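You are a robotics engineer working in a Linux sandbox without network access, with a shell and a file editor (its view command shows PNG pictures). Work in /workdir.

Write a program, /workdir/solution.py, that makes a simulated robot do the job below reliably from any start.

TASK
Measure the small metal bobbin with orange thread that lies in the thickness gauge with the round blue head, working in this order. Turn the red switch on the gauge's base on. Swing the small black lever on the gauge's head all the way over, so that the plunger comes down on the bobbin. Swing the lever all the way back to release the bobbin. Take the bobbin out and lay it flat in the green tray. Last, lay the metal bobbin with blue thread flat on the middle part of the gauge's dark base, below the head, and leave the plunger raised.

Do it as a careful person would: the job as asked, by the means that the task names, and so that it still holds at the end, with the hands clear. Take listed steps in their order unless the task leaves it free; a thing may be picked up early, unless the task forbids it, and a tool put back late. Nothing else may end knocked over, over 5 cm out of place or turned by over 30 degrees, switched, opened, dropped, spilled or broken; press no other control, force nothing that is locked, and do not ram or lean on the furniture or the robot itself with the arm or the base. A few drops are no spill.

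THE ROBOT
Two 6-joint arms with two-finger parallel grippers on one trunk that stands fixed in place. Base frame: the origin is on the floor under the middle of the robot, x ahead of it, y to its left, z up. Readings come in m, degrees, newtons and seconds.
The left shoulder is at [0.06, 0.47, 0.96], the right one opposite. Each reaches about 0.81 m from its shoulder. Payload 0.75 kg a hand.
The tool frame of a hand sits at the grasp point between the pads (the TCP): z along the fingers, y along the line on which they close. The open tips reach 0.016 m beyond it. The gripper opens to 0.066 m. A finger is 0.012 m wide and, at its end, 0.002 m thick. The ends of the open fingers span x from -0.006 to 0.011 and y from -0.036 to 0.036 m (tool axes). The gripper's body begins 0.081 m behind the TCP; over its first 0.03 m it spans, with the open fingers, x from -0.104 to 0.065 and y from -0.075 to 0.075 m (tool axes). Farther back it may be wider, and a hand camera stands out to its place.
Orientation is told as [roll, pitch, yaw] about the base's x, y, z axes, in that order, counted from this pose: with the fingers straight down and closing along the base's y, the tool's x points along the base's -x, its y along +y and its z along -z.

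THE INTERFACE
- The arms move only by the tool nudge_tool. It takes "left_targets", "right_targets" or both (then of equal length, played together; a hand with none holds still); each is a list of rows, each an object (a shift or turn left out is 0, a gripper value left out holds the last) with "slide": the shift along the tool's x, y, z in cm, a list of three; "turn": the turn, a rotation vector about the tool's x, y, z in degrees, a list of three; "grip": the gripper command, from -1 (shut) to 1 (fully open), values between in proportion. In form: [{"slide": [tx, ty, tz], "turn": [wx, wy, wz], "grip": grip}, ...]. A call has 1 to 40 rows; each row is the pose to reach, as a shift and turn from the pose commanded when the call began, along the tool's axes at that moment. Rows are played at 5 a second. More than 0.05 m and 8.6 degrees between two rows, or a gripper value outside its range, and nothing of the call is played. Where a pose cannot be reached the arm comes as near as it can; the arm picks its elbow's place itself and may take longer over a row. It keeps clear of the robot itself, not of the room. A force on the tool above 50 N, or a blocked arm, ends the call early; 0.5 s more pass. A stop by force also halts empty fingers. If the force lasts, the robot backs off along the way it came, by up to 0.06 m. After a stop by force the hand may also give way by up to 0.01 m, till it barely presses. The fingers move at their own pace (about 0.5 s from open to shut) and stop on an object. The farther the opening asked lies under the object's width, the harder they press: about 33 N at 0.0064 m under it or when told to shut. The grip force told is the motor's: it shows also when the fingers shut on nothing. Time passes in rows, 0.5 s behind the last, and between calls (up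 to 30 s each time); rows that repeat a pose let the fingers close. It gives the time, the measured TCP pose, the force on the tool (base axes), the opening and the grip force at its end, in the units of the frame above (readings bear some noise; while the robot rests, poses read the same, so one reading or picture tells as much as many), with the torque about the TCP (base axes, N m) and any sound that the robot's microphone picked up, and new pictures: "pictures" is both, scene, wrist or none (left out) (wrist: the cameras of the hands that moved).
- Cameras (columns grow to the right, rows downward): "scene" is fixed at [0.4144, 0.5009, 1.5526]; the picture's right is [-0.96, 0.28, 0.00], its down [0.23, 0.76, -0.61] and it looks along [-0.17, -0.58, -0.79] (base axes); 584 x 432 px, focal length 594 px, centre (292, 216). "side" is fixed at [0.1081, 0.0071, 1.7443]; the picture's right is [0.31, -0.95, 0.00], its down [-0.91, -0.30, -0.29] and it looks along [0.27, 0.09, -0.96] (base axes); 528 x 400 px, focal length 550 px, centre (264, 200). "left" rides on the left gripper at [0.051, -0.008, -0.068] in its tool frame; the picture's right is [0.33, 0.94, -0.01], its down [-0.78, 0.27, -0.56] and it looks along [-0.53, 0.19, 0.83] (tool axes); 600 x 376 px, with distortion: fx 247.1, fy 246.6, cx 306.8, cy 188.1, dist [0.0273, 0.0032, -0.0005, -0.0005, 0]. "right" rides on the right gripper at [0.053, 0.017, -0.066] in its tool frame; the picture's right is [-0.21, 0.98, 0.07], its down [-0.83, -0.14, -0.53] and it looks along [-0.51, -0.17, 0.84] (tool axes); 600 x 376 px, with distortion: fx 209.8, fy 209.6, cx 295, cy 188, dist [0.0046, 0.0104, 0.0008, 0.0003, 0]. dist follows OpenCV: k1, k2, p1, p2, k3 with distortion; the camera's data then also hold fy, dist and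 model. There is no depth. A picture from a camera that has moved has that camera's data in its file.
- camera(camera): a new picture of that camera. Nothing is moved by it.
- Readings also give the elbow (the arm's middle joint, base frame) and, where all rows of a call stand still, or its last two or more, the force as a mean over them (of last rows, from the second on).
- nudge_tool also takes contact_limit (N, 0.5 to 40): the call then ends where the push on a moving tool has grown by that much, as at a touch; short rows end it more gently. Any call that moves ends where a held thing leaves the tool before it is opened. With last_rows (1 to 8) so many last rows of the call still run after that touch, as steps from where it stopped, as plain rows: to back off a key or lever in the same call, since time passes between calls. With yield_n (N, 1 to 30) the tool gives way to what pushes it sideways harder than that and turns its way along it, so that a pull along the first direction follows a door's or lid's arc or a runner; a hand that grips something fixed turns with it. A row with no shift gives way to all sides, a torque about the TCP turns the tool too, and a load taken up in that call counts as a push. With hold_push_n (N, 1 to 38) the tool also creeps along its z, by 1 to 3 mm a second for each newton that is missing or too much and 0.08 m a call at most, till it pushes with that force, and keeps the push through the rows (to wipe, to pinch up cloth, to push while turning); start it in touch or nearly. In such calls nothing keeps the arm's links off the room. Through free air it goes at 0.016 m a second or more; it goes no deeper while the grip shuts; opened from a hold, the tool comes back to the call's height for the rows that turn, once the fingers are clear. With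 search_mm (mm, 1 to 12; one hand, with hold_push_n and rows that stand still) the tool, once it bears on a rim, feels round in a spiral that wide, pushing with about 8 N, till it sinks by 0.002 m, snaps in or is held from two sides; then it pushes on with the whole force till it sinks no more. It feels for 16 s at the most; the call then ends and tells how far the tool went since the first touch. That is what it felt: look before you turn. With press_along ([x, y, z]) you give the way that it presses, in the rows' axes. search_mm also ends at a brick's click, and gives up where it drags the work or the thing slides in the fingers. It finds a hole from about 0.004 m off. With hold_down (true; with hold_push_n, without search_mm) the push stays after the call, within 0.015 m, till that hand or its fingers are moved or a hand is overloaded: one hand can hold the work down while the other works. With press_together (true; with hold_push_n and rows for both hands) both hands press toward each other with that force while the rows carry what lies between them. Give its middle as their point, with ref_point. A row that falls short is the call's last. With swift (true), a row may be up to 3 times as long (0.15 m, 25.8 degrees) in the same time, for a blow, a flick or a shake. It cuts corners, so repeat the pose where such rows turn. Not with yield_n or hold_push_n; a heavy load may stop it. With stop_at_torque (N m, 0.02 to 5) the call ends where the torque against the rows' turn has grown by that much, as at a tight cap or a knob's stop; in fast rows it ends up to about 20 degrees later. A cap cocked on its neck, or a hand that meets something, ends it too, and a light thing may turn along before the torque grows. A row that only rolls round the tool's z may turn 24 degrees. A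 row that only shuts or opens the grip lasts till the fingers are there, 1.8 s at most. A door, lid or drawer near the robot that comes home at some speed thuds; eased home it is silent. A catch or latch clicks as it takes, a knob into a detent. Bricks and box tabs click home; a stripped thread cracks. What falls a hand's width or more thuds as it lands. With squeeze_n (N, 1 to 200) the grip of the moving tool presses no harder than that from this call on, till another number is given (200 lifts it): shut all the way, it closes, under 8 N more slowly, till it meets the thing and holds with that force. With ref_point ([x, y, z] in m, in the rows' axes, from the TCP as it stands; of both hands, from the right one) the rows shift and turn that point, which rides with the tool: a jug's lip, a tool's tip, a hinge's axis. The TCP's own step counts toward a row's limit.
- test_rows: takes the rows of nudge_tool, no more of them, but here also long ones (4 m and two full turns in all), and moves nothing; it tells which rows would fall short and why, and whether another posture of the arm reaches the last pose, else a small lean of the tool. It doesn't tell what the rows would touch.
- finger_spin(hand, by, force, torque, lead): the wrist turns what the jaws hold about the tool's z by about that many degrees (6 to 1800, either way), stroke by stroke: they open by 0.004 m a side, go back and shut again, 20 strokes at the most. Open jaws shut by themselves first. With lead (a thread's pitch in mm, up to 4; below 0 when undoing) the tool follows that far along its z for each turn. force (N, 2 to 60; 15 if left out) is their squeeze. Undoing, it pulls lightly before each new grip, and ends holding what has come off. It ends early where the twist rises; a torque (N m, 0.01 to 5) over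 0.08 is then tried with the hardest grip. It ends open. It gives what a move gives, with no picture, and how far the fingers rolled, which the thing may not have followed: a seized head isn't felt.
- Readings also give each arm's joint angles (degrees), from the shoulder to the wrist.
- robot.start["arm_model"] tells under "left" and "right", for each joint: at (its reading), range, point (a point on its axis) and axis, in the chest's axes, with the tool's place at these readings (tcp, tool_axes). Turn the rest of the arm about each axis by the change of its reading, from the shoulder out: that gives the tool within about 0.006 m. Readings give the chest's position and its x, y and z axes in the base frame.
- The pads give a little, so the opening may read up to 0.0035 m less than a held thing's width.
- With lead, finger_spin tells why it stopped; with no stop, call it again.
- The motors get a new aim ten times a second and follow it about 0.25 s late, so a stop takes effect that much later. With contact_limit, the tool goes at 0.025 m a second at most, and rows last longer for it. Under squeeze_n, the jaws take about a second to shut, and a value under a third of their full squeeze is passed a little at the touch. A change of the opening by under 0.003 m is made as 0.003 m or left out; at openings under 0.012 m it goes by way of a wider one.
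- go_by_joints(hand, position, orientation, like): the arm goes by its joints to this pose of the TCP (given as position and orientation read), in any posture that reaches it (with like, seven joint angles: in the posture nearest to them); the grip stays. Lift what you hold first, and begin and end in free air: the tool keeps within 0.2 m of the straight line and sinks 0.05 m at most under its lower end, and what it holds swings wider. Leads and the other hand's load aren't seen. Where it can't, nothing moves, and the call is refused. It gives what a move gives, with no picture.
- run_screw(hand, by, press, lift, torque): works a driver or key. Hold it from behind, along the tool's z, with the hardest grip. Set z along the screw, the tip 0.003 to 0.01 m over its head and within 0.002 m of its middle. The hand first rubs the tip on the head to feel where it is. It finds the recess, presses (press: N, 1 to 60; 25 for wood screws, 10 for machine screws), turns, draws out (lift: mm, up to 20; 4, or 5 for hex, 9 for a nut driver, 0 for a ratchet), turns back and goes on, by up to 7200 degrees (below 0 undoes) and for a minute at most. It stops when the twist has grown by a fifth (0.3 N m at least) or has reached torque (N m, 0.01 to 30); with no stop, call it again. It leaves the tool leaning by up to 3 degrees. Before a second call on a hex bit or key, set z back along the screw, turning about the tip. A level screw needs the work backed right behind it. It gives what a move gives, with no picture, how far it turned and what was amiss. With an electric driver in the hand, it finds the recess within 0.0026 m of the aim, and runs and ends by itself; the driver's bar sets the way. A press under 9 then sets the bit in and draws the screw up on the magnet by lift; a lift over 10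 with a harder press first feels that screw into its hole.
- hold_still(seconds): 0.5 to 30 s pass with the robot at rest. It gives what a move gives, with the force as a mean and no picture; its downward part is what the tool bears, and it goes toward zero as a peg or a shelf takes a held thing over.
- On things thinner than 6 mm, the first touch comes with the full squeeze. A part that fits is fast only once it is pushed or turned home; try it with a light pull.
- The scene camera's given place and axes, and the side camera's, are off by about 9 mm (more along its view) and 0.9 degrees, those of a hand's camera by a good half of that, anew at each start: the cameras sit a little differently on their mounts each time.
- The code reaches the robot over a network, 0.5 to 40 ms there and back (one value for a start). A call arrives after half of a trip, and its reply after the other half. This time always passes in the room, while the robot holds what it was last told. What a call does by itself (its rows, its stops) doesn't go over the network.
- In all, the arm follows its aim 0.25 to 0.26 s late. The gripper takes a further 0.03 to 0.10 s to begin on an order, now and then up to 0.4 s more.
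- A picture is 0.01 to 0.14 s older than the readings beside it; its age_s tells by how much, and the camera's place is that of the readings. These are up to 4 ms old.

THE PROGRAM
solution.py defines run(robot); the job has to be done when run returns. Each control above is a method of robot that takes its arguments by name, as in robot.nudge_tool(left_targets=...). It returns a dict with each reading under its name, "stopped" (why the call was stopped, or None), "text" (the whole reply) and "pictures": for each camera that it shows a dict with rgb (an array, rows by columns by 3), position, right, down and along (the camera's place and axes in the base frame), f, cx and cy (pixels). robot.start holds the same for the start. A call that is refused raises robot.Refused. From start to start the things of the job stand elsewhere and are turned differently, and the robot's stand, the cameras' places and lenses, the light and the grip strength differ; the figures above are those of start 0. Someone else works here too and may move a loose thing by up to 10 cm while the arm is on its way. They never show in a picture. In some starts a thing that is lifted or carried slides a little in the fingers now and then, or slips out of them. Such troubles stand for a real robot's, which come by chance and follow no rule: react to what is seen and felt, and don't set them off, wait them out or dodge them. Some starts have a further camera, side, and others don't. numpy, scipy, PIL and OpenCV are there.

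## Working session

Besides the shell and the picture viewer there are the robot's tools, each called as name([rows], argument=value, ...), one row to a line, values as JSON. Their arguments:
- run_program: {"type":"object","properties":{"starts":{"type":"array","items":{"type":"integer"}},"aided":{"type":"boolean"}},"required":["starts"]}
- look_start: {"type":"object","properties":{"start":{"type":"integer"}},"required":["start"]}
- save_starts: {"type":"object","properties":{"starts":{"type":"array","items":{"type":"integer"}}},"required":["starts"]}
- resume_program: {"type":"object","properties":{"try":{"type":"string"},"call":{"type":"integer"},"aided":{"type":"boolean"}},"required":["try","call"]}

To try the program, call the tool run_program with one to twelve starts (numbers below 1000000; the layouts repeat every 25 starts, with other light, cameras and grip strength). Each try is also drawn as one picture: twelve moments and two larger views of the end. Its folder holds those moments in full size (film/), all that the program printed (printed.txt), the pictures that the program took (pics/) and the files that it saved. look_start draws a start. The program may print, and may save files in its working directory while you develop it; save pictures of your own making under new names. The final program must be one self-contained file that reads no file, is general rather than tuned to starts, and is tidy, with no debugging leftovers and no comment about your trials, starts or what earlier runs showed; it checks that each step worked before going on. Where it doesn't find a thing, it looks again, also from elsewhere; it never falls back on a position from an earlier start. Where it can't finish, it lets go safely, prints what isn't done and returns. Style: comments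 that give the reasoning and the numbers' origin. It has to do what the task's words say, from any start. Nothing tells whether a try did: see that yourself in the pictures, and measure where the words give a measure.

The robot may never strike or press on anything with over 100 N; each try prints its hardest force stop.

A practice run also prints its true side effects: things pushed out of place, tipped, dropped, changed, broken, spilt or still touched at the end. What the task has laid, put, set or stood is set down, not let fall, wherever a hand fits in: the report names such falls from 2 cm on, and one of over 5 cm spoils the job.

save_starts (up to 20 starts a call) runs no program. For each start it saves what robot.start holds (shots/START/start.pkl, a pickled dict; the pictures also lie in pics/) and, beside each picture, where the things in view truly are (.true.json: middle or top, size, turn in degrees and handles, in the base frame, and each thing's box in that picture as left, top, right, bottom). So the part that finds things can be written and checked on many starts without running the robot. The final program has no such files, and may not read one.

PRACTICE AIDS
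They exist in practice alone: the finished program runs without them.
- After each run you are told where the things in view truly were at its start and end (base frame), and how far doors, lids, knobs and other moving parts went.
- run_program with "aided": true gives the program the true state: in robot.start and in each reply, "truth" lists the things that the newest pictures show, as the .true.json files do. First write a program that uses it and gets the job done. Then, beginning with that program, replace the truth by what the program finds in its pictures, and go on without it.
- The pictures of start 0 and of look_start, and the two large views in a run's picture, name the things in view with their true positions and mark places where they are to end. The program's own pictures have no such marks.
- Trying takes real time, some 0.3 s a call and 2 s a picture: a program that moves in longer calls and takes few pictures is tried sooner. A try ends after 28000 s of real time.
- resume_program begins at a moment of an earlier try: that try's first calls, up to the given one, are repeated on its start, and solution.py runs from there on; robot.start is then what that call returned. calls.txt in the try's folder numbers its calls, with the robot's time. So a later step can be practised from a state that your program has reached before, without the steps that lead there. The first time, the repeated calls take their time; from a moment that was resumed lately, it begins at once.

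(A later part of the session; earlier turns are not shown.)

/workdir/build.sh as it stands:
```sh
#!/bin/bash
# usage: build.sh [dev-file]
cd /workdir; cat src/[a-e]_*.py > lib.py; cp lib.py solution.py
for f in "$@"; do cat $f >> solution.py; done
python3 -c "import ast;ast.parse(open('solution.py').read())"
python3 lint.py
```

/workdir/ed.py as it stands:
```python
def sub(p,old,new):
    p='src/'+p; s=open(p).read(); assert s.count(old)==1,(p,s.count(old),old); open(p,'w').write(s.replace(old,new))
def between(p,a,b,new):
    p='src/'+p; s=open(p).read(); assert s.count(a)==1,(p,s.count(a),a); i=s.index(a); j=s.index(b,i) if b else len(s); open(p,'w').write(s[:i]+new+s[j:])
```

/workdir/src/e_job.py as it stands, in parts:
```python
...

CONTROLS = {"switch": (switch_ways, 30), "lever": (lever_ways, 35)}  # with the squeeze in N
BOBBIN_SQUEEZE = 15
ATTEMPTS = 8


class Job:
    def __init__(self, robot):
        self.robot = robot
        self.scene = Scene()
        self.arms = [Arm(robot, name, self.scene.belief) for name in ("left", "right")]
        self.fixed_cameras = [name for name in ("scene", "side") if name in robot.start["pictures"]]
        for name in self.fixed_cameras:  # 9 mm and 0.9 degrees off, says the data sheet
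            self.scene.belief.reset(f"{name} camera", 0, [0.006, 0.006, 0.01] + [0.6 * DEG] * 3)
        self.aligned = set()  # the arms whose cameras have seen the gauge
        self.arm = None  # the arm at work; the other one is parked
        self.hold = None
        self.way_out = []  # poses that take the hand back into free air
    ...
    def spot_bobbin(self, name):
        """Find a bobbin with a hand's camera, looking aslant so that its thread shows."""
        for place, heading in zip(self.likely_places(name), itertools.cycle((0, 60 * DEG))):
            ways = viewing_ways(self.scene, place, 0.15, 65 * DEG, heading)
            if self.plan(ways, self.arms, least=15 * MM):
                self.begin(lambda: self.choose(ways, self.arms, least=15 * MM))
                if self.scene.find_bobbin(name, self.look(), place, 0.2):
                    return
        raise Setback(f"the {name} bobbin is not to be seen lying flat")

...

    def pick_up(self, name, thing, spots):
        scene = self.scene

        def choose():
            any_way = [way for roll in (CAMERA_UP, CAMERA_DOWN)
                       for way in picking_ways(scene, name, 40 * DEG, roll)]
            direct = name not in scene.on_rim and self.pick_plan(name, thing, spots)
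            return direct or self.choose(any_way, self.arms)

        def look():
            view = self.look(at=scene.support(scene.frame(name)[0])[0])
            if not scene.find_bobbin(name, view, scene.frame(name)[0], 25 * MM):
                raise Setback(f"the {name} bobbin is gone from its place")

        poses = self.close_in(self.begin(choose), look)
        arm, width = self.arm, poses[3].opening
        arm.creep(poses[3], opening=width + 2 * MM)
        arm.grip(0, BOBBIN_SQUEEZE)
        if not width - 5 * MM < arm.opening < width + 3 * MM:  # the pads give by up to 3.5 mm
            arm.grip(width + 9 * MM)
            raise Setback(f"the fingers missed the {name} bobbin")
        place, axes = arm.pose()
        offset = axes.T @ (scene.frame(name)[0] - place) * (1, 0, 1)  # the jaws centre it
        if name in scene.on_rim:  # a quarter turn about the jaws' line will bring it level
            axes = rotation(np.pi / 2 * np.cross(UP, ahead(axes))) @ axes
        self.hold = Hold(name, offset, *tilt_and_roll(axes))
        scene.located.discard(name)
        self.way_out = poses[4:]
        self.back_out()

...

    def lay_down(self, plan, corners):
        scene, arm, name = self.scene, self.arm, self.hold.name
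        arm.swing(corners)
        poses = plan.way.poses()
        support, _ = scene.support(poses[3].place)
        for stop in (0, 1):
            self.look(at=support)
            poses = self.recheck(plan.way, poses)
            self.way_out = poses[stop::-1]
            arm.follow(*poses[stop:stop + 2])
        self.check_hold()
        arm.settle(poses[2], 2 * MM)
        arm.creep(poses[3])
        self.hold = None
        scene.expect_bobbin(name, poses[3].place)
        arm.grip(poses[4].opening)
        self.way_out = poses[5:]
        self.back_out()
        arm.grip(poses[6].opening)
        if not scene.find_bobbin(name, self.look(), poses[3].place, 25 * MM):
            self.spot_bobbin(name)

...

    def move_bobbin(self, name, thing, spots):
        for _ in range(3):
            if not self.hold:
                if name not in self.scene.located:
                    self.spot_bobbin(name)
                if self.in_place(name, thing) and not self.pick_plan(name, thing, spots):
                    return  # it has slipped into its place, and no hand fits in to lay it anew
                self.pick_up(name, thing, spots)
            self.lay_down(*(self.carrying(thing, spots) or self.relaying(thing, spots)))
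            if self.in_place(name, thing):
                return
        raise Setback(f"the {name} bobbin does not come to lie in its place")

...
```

run_program(starts=[632,627,630,639,645,648], aided=true)

```text
start 632: the program ran to its end; ended at 502 s after 153 calls; force stops 0; side effects: none; picture: runs/024_start632/film.png
truly, at the start (base frame, m): thickness gauge power switch middle [0.383, -0.014, 0.779], turned to 0.0 degrees (shut 0.0, open 90.0); thickness gauge lift lever middle [0.407, 0.063, 0.918], turned to 70.0 degrees (shut 0.0, open 70.0); bobbin middle [0.41, 0.029, 0.772], turned 176.0 degrees; green work tray top [0.371, -0.229, 0.744], turned -40.0 degrees; bobbin middle [0.339, 0.111, 0.744], turned -106.0 degrees; thickness gauge anvil top [0.41, 0.029, 0.768], turned -94.0 degrees; thickness gauge plunger middle [0.409, 0.021, 0.824], slid to 0.0184 (shut 0.0, open 0.02); thickness gauge middle [0.433, 0.02, 0.847], turned -94.0 degrees; work tray middle [0.371, -0.229, 0.759], turned -40.0 degrees
truly, at the end (base frame, m): thickness gauge power switch middle [0.383, -0.014, 0.779], turned to 0.0 degrees (shut 0.0, open 90.0); thickness gauge lift lever middle [0.407, 0.063, 0.918], turned to 70.0 degrees (shut 0.0, open 70.0); bobbin middle [0.371, -0.23, 0.748], turned 144.0 degrees; green work tray top [0.371, -0.229, 0.744], turned -40.0 degrees; bobbin middle [0.408, 0.023, 0.772], turned -164.0 degrees; thickness gauge anvil top [0.41, 0.029, 0.768], turned -94.0 degrees
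truly, parts that move: thickness gauge power switch turns from 0 (shut) to 90 (open) degrees: 0 at the start, 0 to 0 on the way, 0 at the end; thickness gauge lift lever turns from 0 (shut) to 70 (open) degrees: 70 at the start, 70 to 70 on the way, 70 at the end; thickness gauge plunger slides from 0 (shut) to 20 (open) mm: 18.4 at the start, 18.4 to 18.4 on the way, 18.4 at the end; snap press lever turns from 0 (shut) to 55 (open) degrees: -0 at the start, -0 to -0 on the way, -0 at the end; needles drawer slides from 0 (shut) to 305 (open) mm: 0 at the start, 0 to 0 on the way, 0 at the end; multimeter range dial turns from 0 (shut) to 120 (open) degrees: -0 at the start, -0 to -0 on the way, -0 at the end; snap press ram slides from 0 (shut) to 28 (open) mm: -0 at the start, -0 to -0 on the way, -0 at the end; cooling fan rotor turns from 0 (shut) to 360 (open) degrees: 0 at the start, 0 to 0 on the way, 0 at the end
Starting the step over: held thing left the tool.
Starting the step over: the orange bobbin slipped out of the fingers.
Starting the step over: things do not stand where the move was planned for.
Starting the step over: the blue bobbin is gone from its place.
Starting the step over: held thing left the tool.
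Starting the step over: the blue bobbin slipped out of the fingers.
Done.

start 627: the program ran to its end; ended at 482 s after 154 calls; force stops 0; side effects: none; picture: runs/024_start627/film.png
truly, at the start (base frame, m): thickness gauge power switch middle [0.481, -0.042, 0.784], turned to 0.0 degrees (shut 0.0, open 90.0); thickness gauge lift lever middle [0.503, 0.037, 0.924], turned to 70.0 degrees (shut 0.0, open 70.0); bobbin middle [0.507, 0.002, 0.777], turned 177.0 degrees; green work tray top [0.47, -0.172, 0.748], turned -78.0 degrees; bobbin middle [0.428, 0.186, 0.749], turned 44.0 degrees; thickness gauge anvil top [0.507, 0.002, 0.773], turned -93.0 degrees; thickness gauge plunger middle [0.506, -0.005, 0.829], slid to 0.0186 (shut 0.0, open 0.02); work tray middle [0.47, -0.172, 0.763], turned -78.0 degrees; thickness gauge middle [0.53, -0.006, 0.852], turned -93.0 degrees
truly, at the end (base frame, m): thickness gauge power switch middle [0.481, -0.042, 0.784], turned to 0.0 degrees (shut 0.0, open 90.0); thickness gauge lift lever middle [0.503, 0.037, 0.924], turned to 70.0 degrees (shut 0.0, open 70.0); bobbin middle [0.472, -0.17, 0.753], turned 179.0 degrees; green work tray top [0.47, -0.172, 0.748], turned -78.0 degrees; bobbin middle [0.505, -0.004, 0.777], turned -23.0 degrees; thickness gauge anvil top [0.507, 0.002, 0.773], turned -93.0 degrees
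truly, parts that move: thickness gauge power switch turns from 0 (shut) to 90 (open) degrees: 0 at the start, 0 to 0 on the way, 0 at the end; thickness gauge lift lever turns from 0 (shut) to 70 (open) degrees: 70 at the start, 70 to 70 on the way, 70 at the end; thickness gauge plunger slides from 0 (shut) to 20 (open) mm: 18.6 at the start, 18.5 to 18.6 on the way, 18.5 at the end; multimeter range dial turns from 0 (shut) to 120 (open) degrees: 0 at the start, 0 to 0 on the way, 0 at the end; snap press lever turns from 0 (shut) to 55 (open) degrees: -0 at the start, -0 to -0 on the way, -0 at the end; cooling fan rotor turns from 0 (shut) to 360 (open) degrees: -0 at the start, -0 to -0 on the way, -0 at the end; bench power supply voltage dial turns from 0 (shut) to 120 (open) degrees: -0 at the start, -0 to -0 on the way, -0 at the end; bench power supply power switch turns from 0 (shut) to 90 (open) degrees: -0 at the start, -0 to -0 on the way, -0 at the end
Starting the step over: things do not stand where the move was planned for.
Starting the step over: held thing left the tool.
Starting the step over: the orange bobbin slipped out of the fingers.
Starting the step over: the blue bobbin is gone from its place.
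Starting the step over: held thing left the tool.
Starting the step over: the blue bobbin slipped out of the fingers.
Done.

start 630: the program ran to its end; ended at 369 s after 137 calls; force stops 0; side effects: none; picture: runs/024_start630/film.png
truly, at the start (base frame, m): thickness gauge power switch middle [0.393, -0.049, 0.876], turned to 0.0 degrees (shut 0.0, open 90.0); thickness gauge lift lever middle [0.407, 0.041, 1.033], turned to 70.0 degrees (shut 0.0, open 70.0); bobbin middle [0.416, 0.003, 0.869], turned -176.0 degrees; green work tray top [0.442, -0.207, 0.837], turned -14.0 degrees; bobbin middle [0.299, 0.076, 0.837], turned 107.0 degrees; thickness gauge anvil top [0.416, 0.003, 0.864], turned -86.0 degrees; thread cone middle [0.589, 0.638, 0.901], turned -179.0 degrees; work tray middle [0.442, -0.207, 0.854], turned -14.0 degrees; bobbin middle [0.6, 0.481, 0.842], turned 115.0 degrees; bobbin middle [0.597, 0.523, 0.842], turned 84.0 degrees; bobbin middle [0.603, 0.439, 0.842], turned -121.0 degrees; bobbin tray middle [0.6, 0.481, 0.842], turned -84.0 degrees; snap stud middle [0.589, 0.336, 0.843], turned -176.0 degrees
truly, at the end (base frame, m): 
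truly, parts that move: thickness gauge power switch turns from 0 (shut) to 90 (open) degrees: 0 at the start, 0 to 0 on the way, 0 at the end; thickness gauge lift lever turns from 0 (shut) to 70 (open) degrees: 70 at the start, 70 to 70 on the way, 70 at the end; thickness gauge plunger slides from 0 (shut) to 22 (open) mm: 20.8 at the start, 20.7 to 20.8 on the way, 20.7 at the end; needles drawer slides from 0 (shut) to 344 (open) mm: 0 at the start, 0 to 0 on the way, 0 at the end; multimeter range dial turns from 0 (shut) to 120 (open) degrees: 0 at the start, 0 to 0 on the way, 0 at the end
Starting the step over: held thing left the tool.
Starting the step over: the orange bobbin slipped out of the fingers.
Starting the step over: no arm has reach and room for it.
Starting the step over: the blue bobbin is gone from its place.
Starting the step over: held thing left the tool.
Starting the step over: the blue bobbin slipped out of the fingers.
Done.

start 639: the program ran to its end; ended at 416 s after 142 calls; force stops 0; side effects: none; picture: runs/024_start639/film.png
truly, at the start (base frame, m): thickness gauge power switch middle [0.548, -0.051, 0.868], turned to 0.0 degrees (shut 0.0, open 90.0); thickness gauge lift lever middle [0.573, 0.035, 1.022], turned to 70.0 degrees (shut 0.0, open 70.0); bobbin middle [0.577, -0.003, 0.861], turned 176.0 degrees; green work tray top [0.567, -0.331, 0.83], turned -90.0 degrees; bobbin middle [0.525, 0.201, 0.83], turned -161.0 degrees; thickness gauge anvil top [0.577, -0.003, 0.856], turned -94.0 degrees; work tray middle [0.567, -0.331, 0.846], turned -90.0 degrees; thickness gauge plunger middle [0.576, -0.012, 0.918], slid to 0.0204 (shut 0.0, open 0.022)
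truly, at the end (base frame, m): thickness gauge power switch middle [0.548, -0.051, 0.868], turned to 0.0 degrees (shut 0.0, open 90.0); thickness gauge lift lever middle [0.573, 0.035, 1.022], turned to 70.0 degrees (shut 0.0, open 70.0); bobbin middle [0.568, -0.332, 0.834], turned 175.0 degrees; green work tray top [0.567, -0.331, 0.83], turned -90.0 degrees; bobbin middle [0.575, -0.012, 0.861], turned -175.0 degrees; thickness gauge anvil top [0.577, -0.003, 0.856], turned -94.0 degrees
truly, parts that move: thickness gauge power switch turns from 0 (shut) to 90 (open) degrees: 0 at the start, 0 to 0 on the way, 0 at the end; thickness gauge lift lever turns from 0 (shut) to 70 (open) degrees: 70 at the start, 70 to 70 on the way, 70 at the end; thickness gauge plunger slides from 0 (shut) to 22 (open) mm: 20.4 at the start, 20.2 to 20.4 on the way, 20.2 at the end; multimeter range dial turns from 0 (shut) to 120 (open) degrees: 0 at the start, 0 to 0 on the way, 0 at the end; bobbins drawer slides from 0 (shut) to 337 (open) mm: 0 at the start, 0 to 0 on the way, 0 at the end; needles drawer slides from 0 (shut) to 337 (open) mm: 0 at the start, 0 to 0 on the way, 0 at the end; fuses drawer slides from 0 (shut) to 337 (open) mm: 0 at the start, 0 to 0 on the way, 0 at the end; cooling fan rotor turns from 0 (shut) to 360 (open) degrees: -0 at the start, -0 to -0 on the way, -0 at the end
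Starting the step over: held thing left the tool.
Starting the step over: the orange bobbin slipped out of the fingers.
Starting the step over: things do not stand where the move was planned for.
Starting the step over: the blue bobbin is gone from its place.
Starting the step over: held thing left the tool.
Starting the step over: the blue bobbin slipped out of the fingers.
Done.

start 645: the program ran to its end; ended at 331 s after 108 calls; force stops 0; side effects: bobbin doesn't lie flat; bobbin was let fall 4 cm into its place; picture: runs/024_start645/film.png
truly, at the start (base frame, m): thickness gauge power switch middle [0.495, -0.105, 0.907], turned to 0.0 degrees (shut 0.0, open 90.0); thickness gauge lift lever middle [0.517, -0.014, 1.068], turned to 70.0 degrees (shut 0.0, open 70.0); bobbin middle [0.522, -0.054, 0.9], turned 179.0 degrees; green work tray top [0.468, -0.286, 0.867], turned -160.0 degrees; bobbin middle [0.483, 0.032, 0.867], turned -35.0 degrees; thickness gauge anvil top [0.522, -0.054, 0.895], turned -91.0 degrees; work tray middle [0.468, -0.286, 0.884], turned -160.0 degrees
truly, at the end (base frame, m): thickness gauge power switch middle [0.495, -0.105, 0.907], turned to 0.0 degrees (shut 0.0, open 90.0); thickness gauge lift lever middle [0.517, -0.014, 1.068], turned to 70.0 degrees (shut 0.0, open 70.0); bobbin middle [0.468, -0.288, 0.872], turned -40.0 degrees; green work tray top [0.468, -0.286, 0.867], turned -160.0 degrees; bobbin middle [0.479, 0.024, 0.874], turned -48.0 degrees; thickness gauge anvil top [0.522, -0.054, 0.895], turned -91.0 degrees; work tray middle [0.468, -0.286, 0.884], turned -160.0 degrees
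truly, parts that move: thickness gauge power switch turns from 0 (shut) to 90 (open) degrees: 0 at the start, 0 to 0 on the way, 0 at the end; thickness gauge lift lever turns from 0 (shut) to 70 (open) degrees: 70 at the start, 70 to 70 on the way, 70 at the end; thickness gauge plunger slides from 0 (shut) to 23 (open) mm: 21.3 at the start, 21.2 to 21.3 on the way, 21.2 at the end; multimeter range dial turns from 0 (shut) to 120 (open) degrees: 0 at the start, 0 to 0 on the way, 0 at the end; bobbins drawer slides from 0 (shut) to 352 (open) mm: 0 at the start, 0 to 0 on the way, 0 at the end; fuses drawer slides from 0 (shut) to 352 (open) mm: 0 at the start, 0 to 0 on the way, 0 at the end
Starting the step over: held thing left the tool.
Starting the step over: the orange bobbin slipped out of the fingers.
Starting the step over: the blue bobbin is gone from its place.
Starting the step over: held thing left the tool.
Starting the step over: the blue bobbin slipped out of the fingers.
Starting the step over: no arm has reach and room for it.
Starting the step over: no arm has reach and room for it.
Starting the step over: no arm has reach and room for it.
Starting the step over: no arm has reach and room for it.
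Starting the step over: no arm has reach and room for it.
Not done: lay the blue bobbin on the gauge

start 648: the program ran to its end; ended at 1307 s after 322 calls; force stops 0; side effects: bobbin on the floor; bobbin was dropped, not set down; picture: runs/024_start648/film.png
truly, at the start (base frame, m): thickness gauge power switch middle [0.47, -0.022, 0.786], turned to 0.0 degrees (shut 0.0, open 90.0); thickness gauge lift lever middle [0.489, 0.056, 0.924], turned to 70.0 degrees (shut 0.0, open 70.0); bobbin middle [0.494, 0.022, 0.779], turned 179.0 degrees; green work tray top [0.423, -0.208, 0.751], turned -162.0 degrees; bobbin middle [0.469, 0.204, 0.751], turned 24.0 degrees; thickness gauge anvil top [0.494, 0.022, 0.775], turned -91.0 degrees; thickness gauge plunger middle [0.493, 0.014, 0.83], slid to 0.0183 (shut 0.0, open 0.019); work tray middle [0.423, -0.208, 0.766], turned -162.0 degrees; thickness gauge middle [0.517, 0.014, 0.853], turned -91.0 degrees
truly, at the end (base frame, m): thickness gauge power switch middle [0.47, -0.022, 0.786], turned to 0.0 degrees (shut 0.0, open 90.0); thickness gauge lift lever middle [0.489, 0.056, 0.924], turned to 70.0 degrees (shut 0.0, open 70.0); bobbin middle [0.425, -0.208, 0.755], turned 154.0 degrees; green work tray top [0.423, -0.208, 0.751], turned -162.0 degrees; bobbin middle [0.131, 0.53, 0.013], turned 29.0 degrees; thickness gauge anvil top [0.494, 0.022, 0.775], turned -91.0 degrees
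truly, parts that move: thickness gauge power switch turns from 0 (shut) to 90 (open) degrees: 0 at the start, 0 to 0 on the way, 0 at the end; thickness gauge lift lever turns from 0 (shut) to 70 (open) degrees: 70 at the start, 70 to 70 on the way, 70 at the end; thickness gauge plunger slides from 0 (shut) to 19 (open) mm: 18.3 at the start, 18.2 to 18.3 on the way, 18.2 at the end; multimeter range dial turns from 0 (shut) to 120 (open) degrees: 0 at the start, 0 to 0 on the way, 0 at the end; cooling fan rotor turns from 0 (shut) to 360 (open) degrees: 0 at the start, 0 to 0 on the way, 0 at the end; fuses drawer slides from 0 (shut) to 302 (open) mm: 0 at the start, 0 to 0 on the way, 0 at the end; snap press ram slides from 0 (shut) to 28 (open) mm: -0 at the start, -0 to -0 on the way, -0 at the end
Starting the step over: held thing left the tool.
Starting the step over: the orange bobbin slipped out of the fingers.
Starting the step over: things do not stand where the move was planned for.
Starting the step over: the blue bobbin is gone from its place.
Starting the step over: held thing left the tool.
Starting the step over: the blue bobbin slipped out of the fingers.
Starting the step over: the blue bobbin is not to be seen lying flat.
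Starting the step over: the blue bobbin is not to be seen lying flat.
Starting the step over: the blue bobbin is not to be seen lying flat.
Starting the step over: the blue bobbin is not to be seen lying flat.
Starting the step over: the blue bobbin is not to be seen lying flat.
Not done: lay the blue bobbin on the gauge
```

```bash
cd /workdir && python3 - <<'E'
from ed import *
sub("e_job.py",'bobbin is not to be seen lying flat")','bobbin is not in sight")')
sub("e_job.py",'''    def lay_down(self, plan, corners):
''','''    def lay_down(self, plan, corners):
        """Carry the bobbin along the route, set it down, let go, and see where it lies.

        The way's poses are three stops in, the one with the bobbin resting, and three stops out.
        """
''')
sub("e_job.py",'''    def pick_up(self, name, thing, spots):
''','''    def pick_up(self, name, thing, spots):
        """Take the bobbin and lift it clear; the opening tells whether it is between the pads."""
''')
sub("e_job.py",'''    def move_bobbin(self, name, thing, spots):
''','''    def move_bobbin(self, name, thing, spots):
        """Bring a bobbin to one of the spots, if need be with a change of grip on the bench."""
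''')
sub("e_job.py",'''CONTROLS = {"switch": (switch_ways, 30), "lever": (lever_ways, 35)}  # with the squeeze in N
BOBBIN_SQUEEZE = 15
ATTEMPTS = 8
''','''# Squeezes in N: a control may take up to 32 N at its handle; a bobbin weighs a few grams.
CONTROLS = {"switch": (switch_ways, 30), "lever": (lever_ways, 35)}
BOBBIN_SQUEEZE = 15
ATTEMPTS = 8  # for each step
''')
sub("e_job.py",'''class Job:
''','''class Job:
    """The steps of the task, each with its looks before and after."""

''')
E
./build.sh; grep -n -i -E "start [0-9]|trial|runs?\b|debug|open\(|pickle|truth" solution.py; wc -l solution.py; md5sum solution.py; cp solution.py old/solution_025.py
```

```text
unused [] long []
381:        """For each trial placing of an outline, how much of it lies on the right kind of edge."""
621:        Random trials are narrowed down round by round, on an ever sharper picture.
634:            trials = best + spread * self.random.standard_normal((250 * len(best), len(best)))
635:            trials[0] = best
636:            pixels = outline.pixels + np.moveaxis(moves @ trials.T, -1, 0)
638:            leaders = trials[np.argsort(0.002 * (trials ** 2).sum(axis=1) - score)[:20]]
1310:        runs = [list(run) for straight, run in
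1313:        for run in runs:
1314:            if run[0] is not path[0] or abs(self.joints[4]) < STRAIGHT_WRIST:
1315:                self.command_joints(run[0] - self.lags(run[0]).mean(axis=0))
1316:            self.play(run)
1628:        for trial, extent in enumerate(np.geomspace(0.01, 0.2, 3000)):
1629:            free = partial(self.free_between, margin=margin * (1 - trial / 6000),
1631:            tree, other = trees[trial % 2], trees[1 - trial % 2]
1641:                whole = (tree[-1] + nearest[::-1])[::-1 if trial % 2 else 1]
2047:    def run(self):
2065:def run(robot):
2066:    Job(robot).run()
2066 solution.py
b403a4452e3ee01d931579b73c6b045c  solution.py
```

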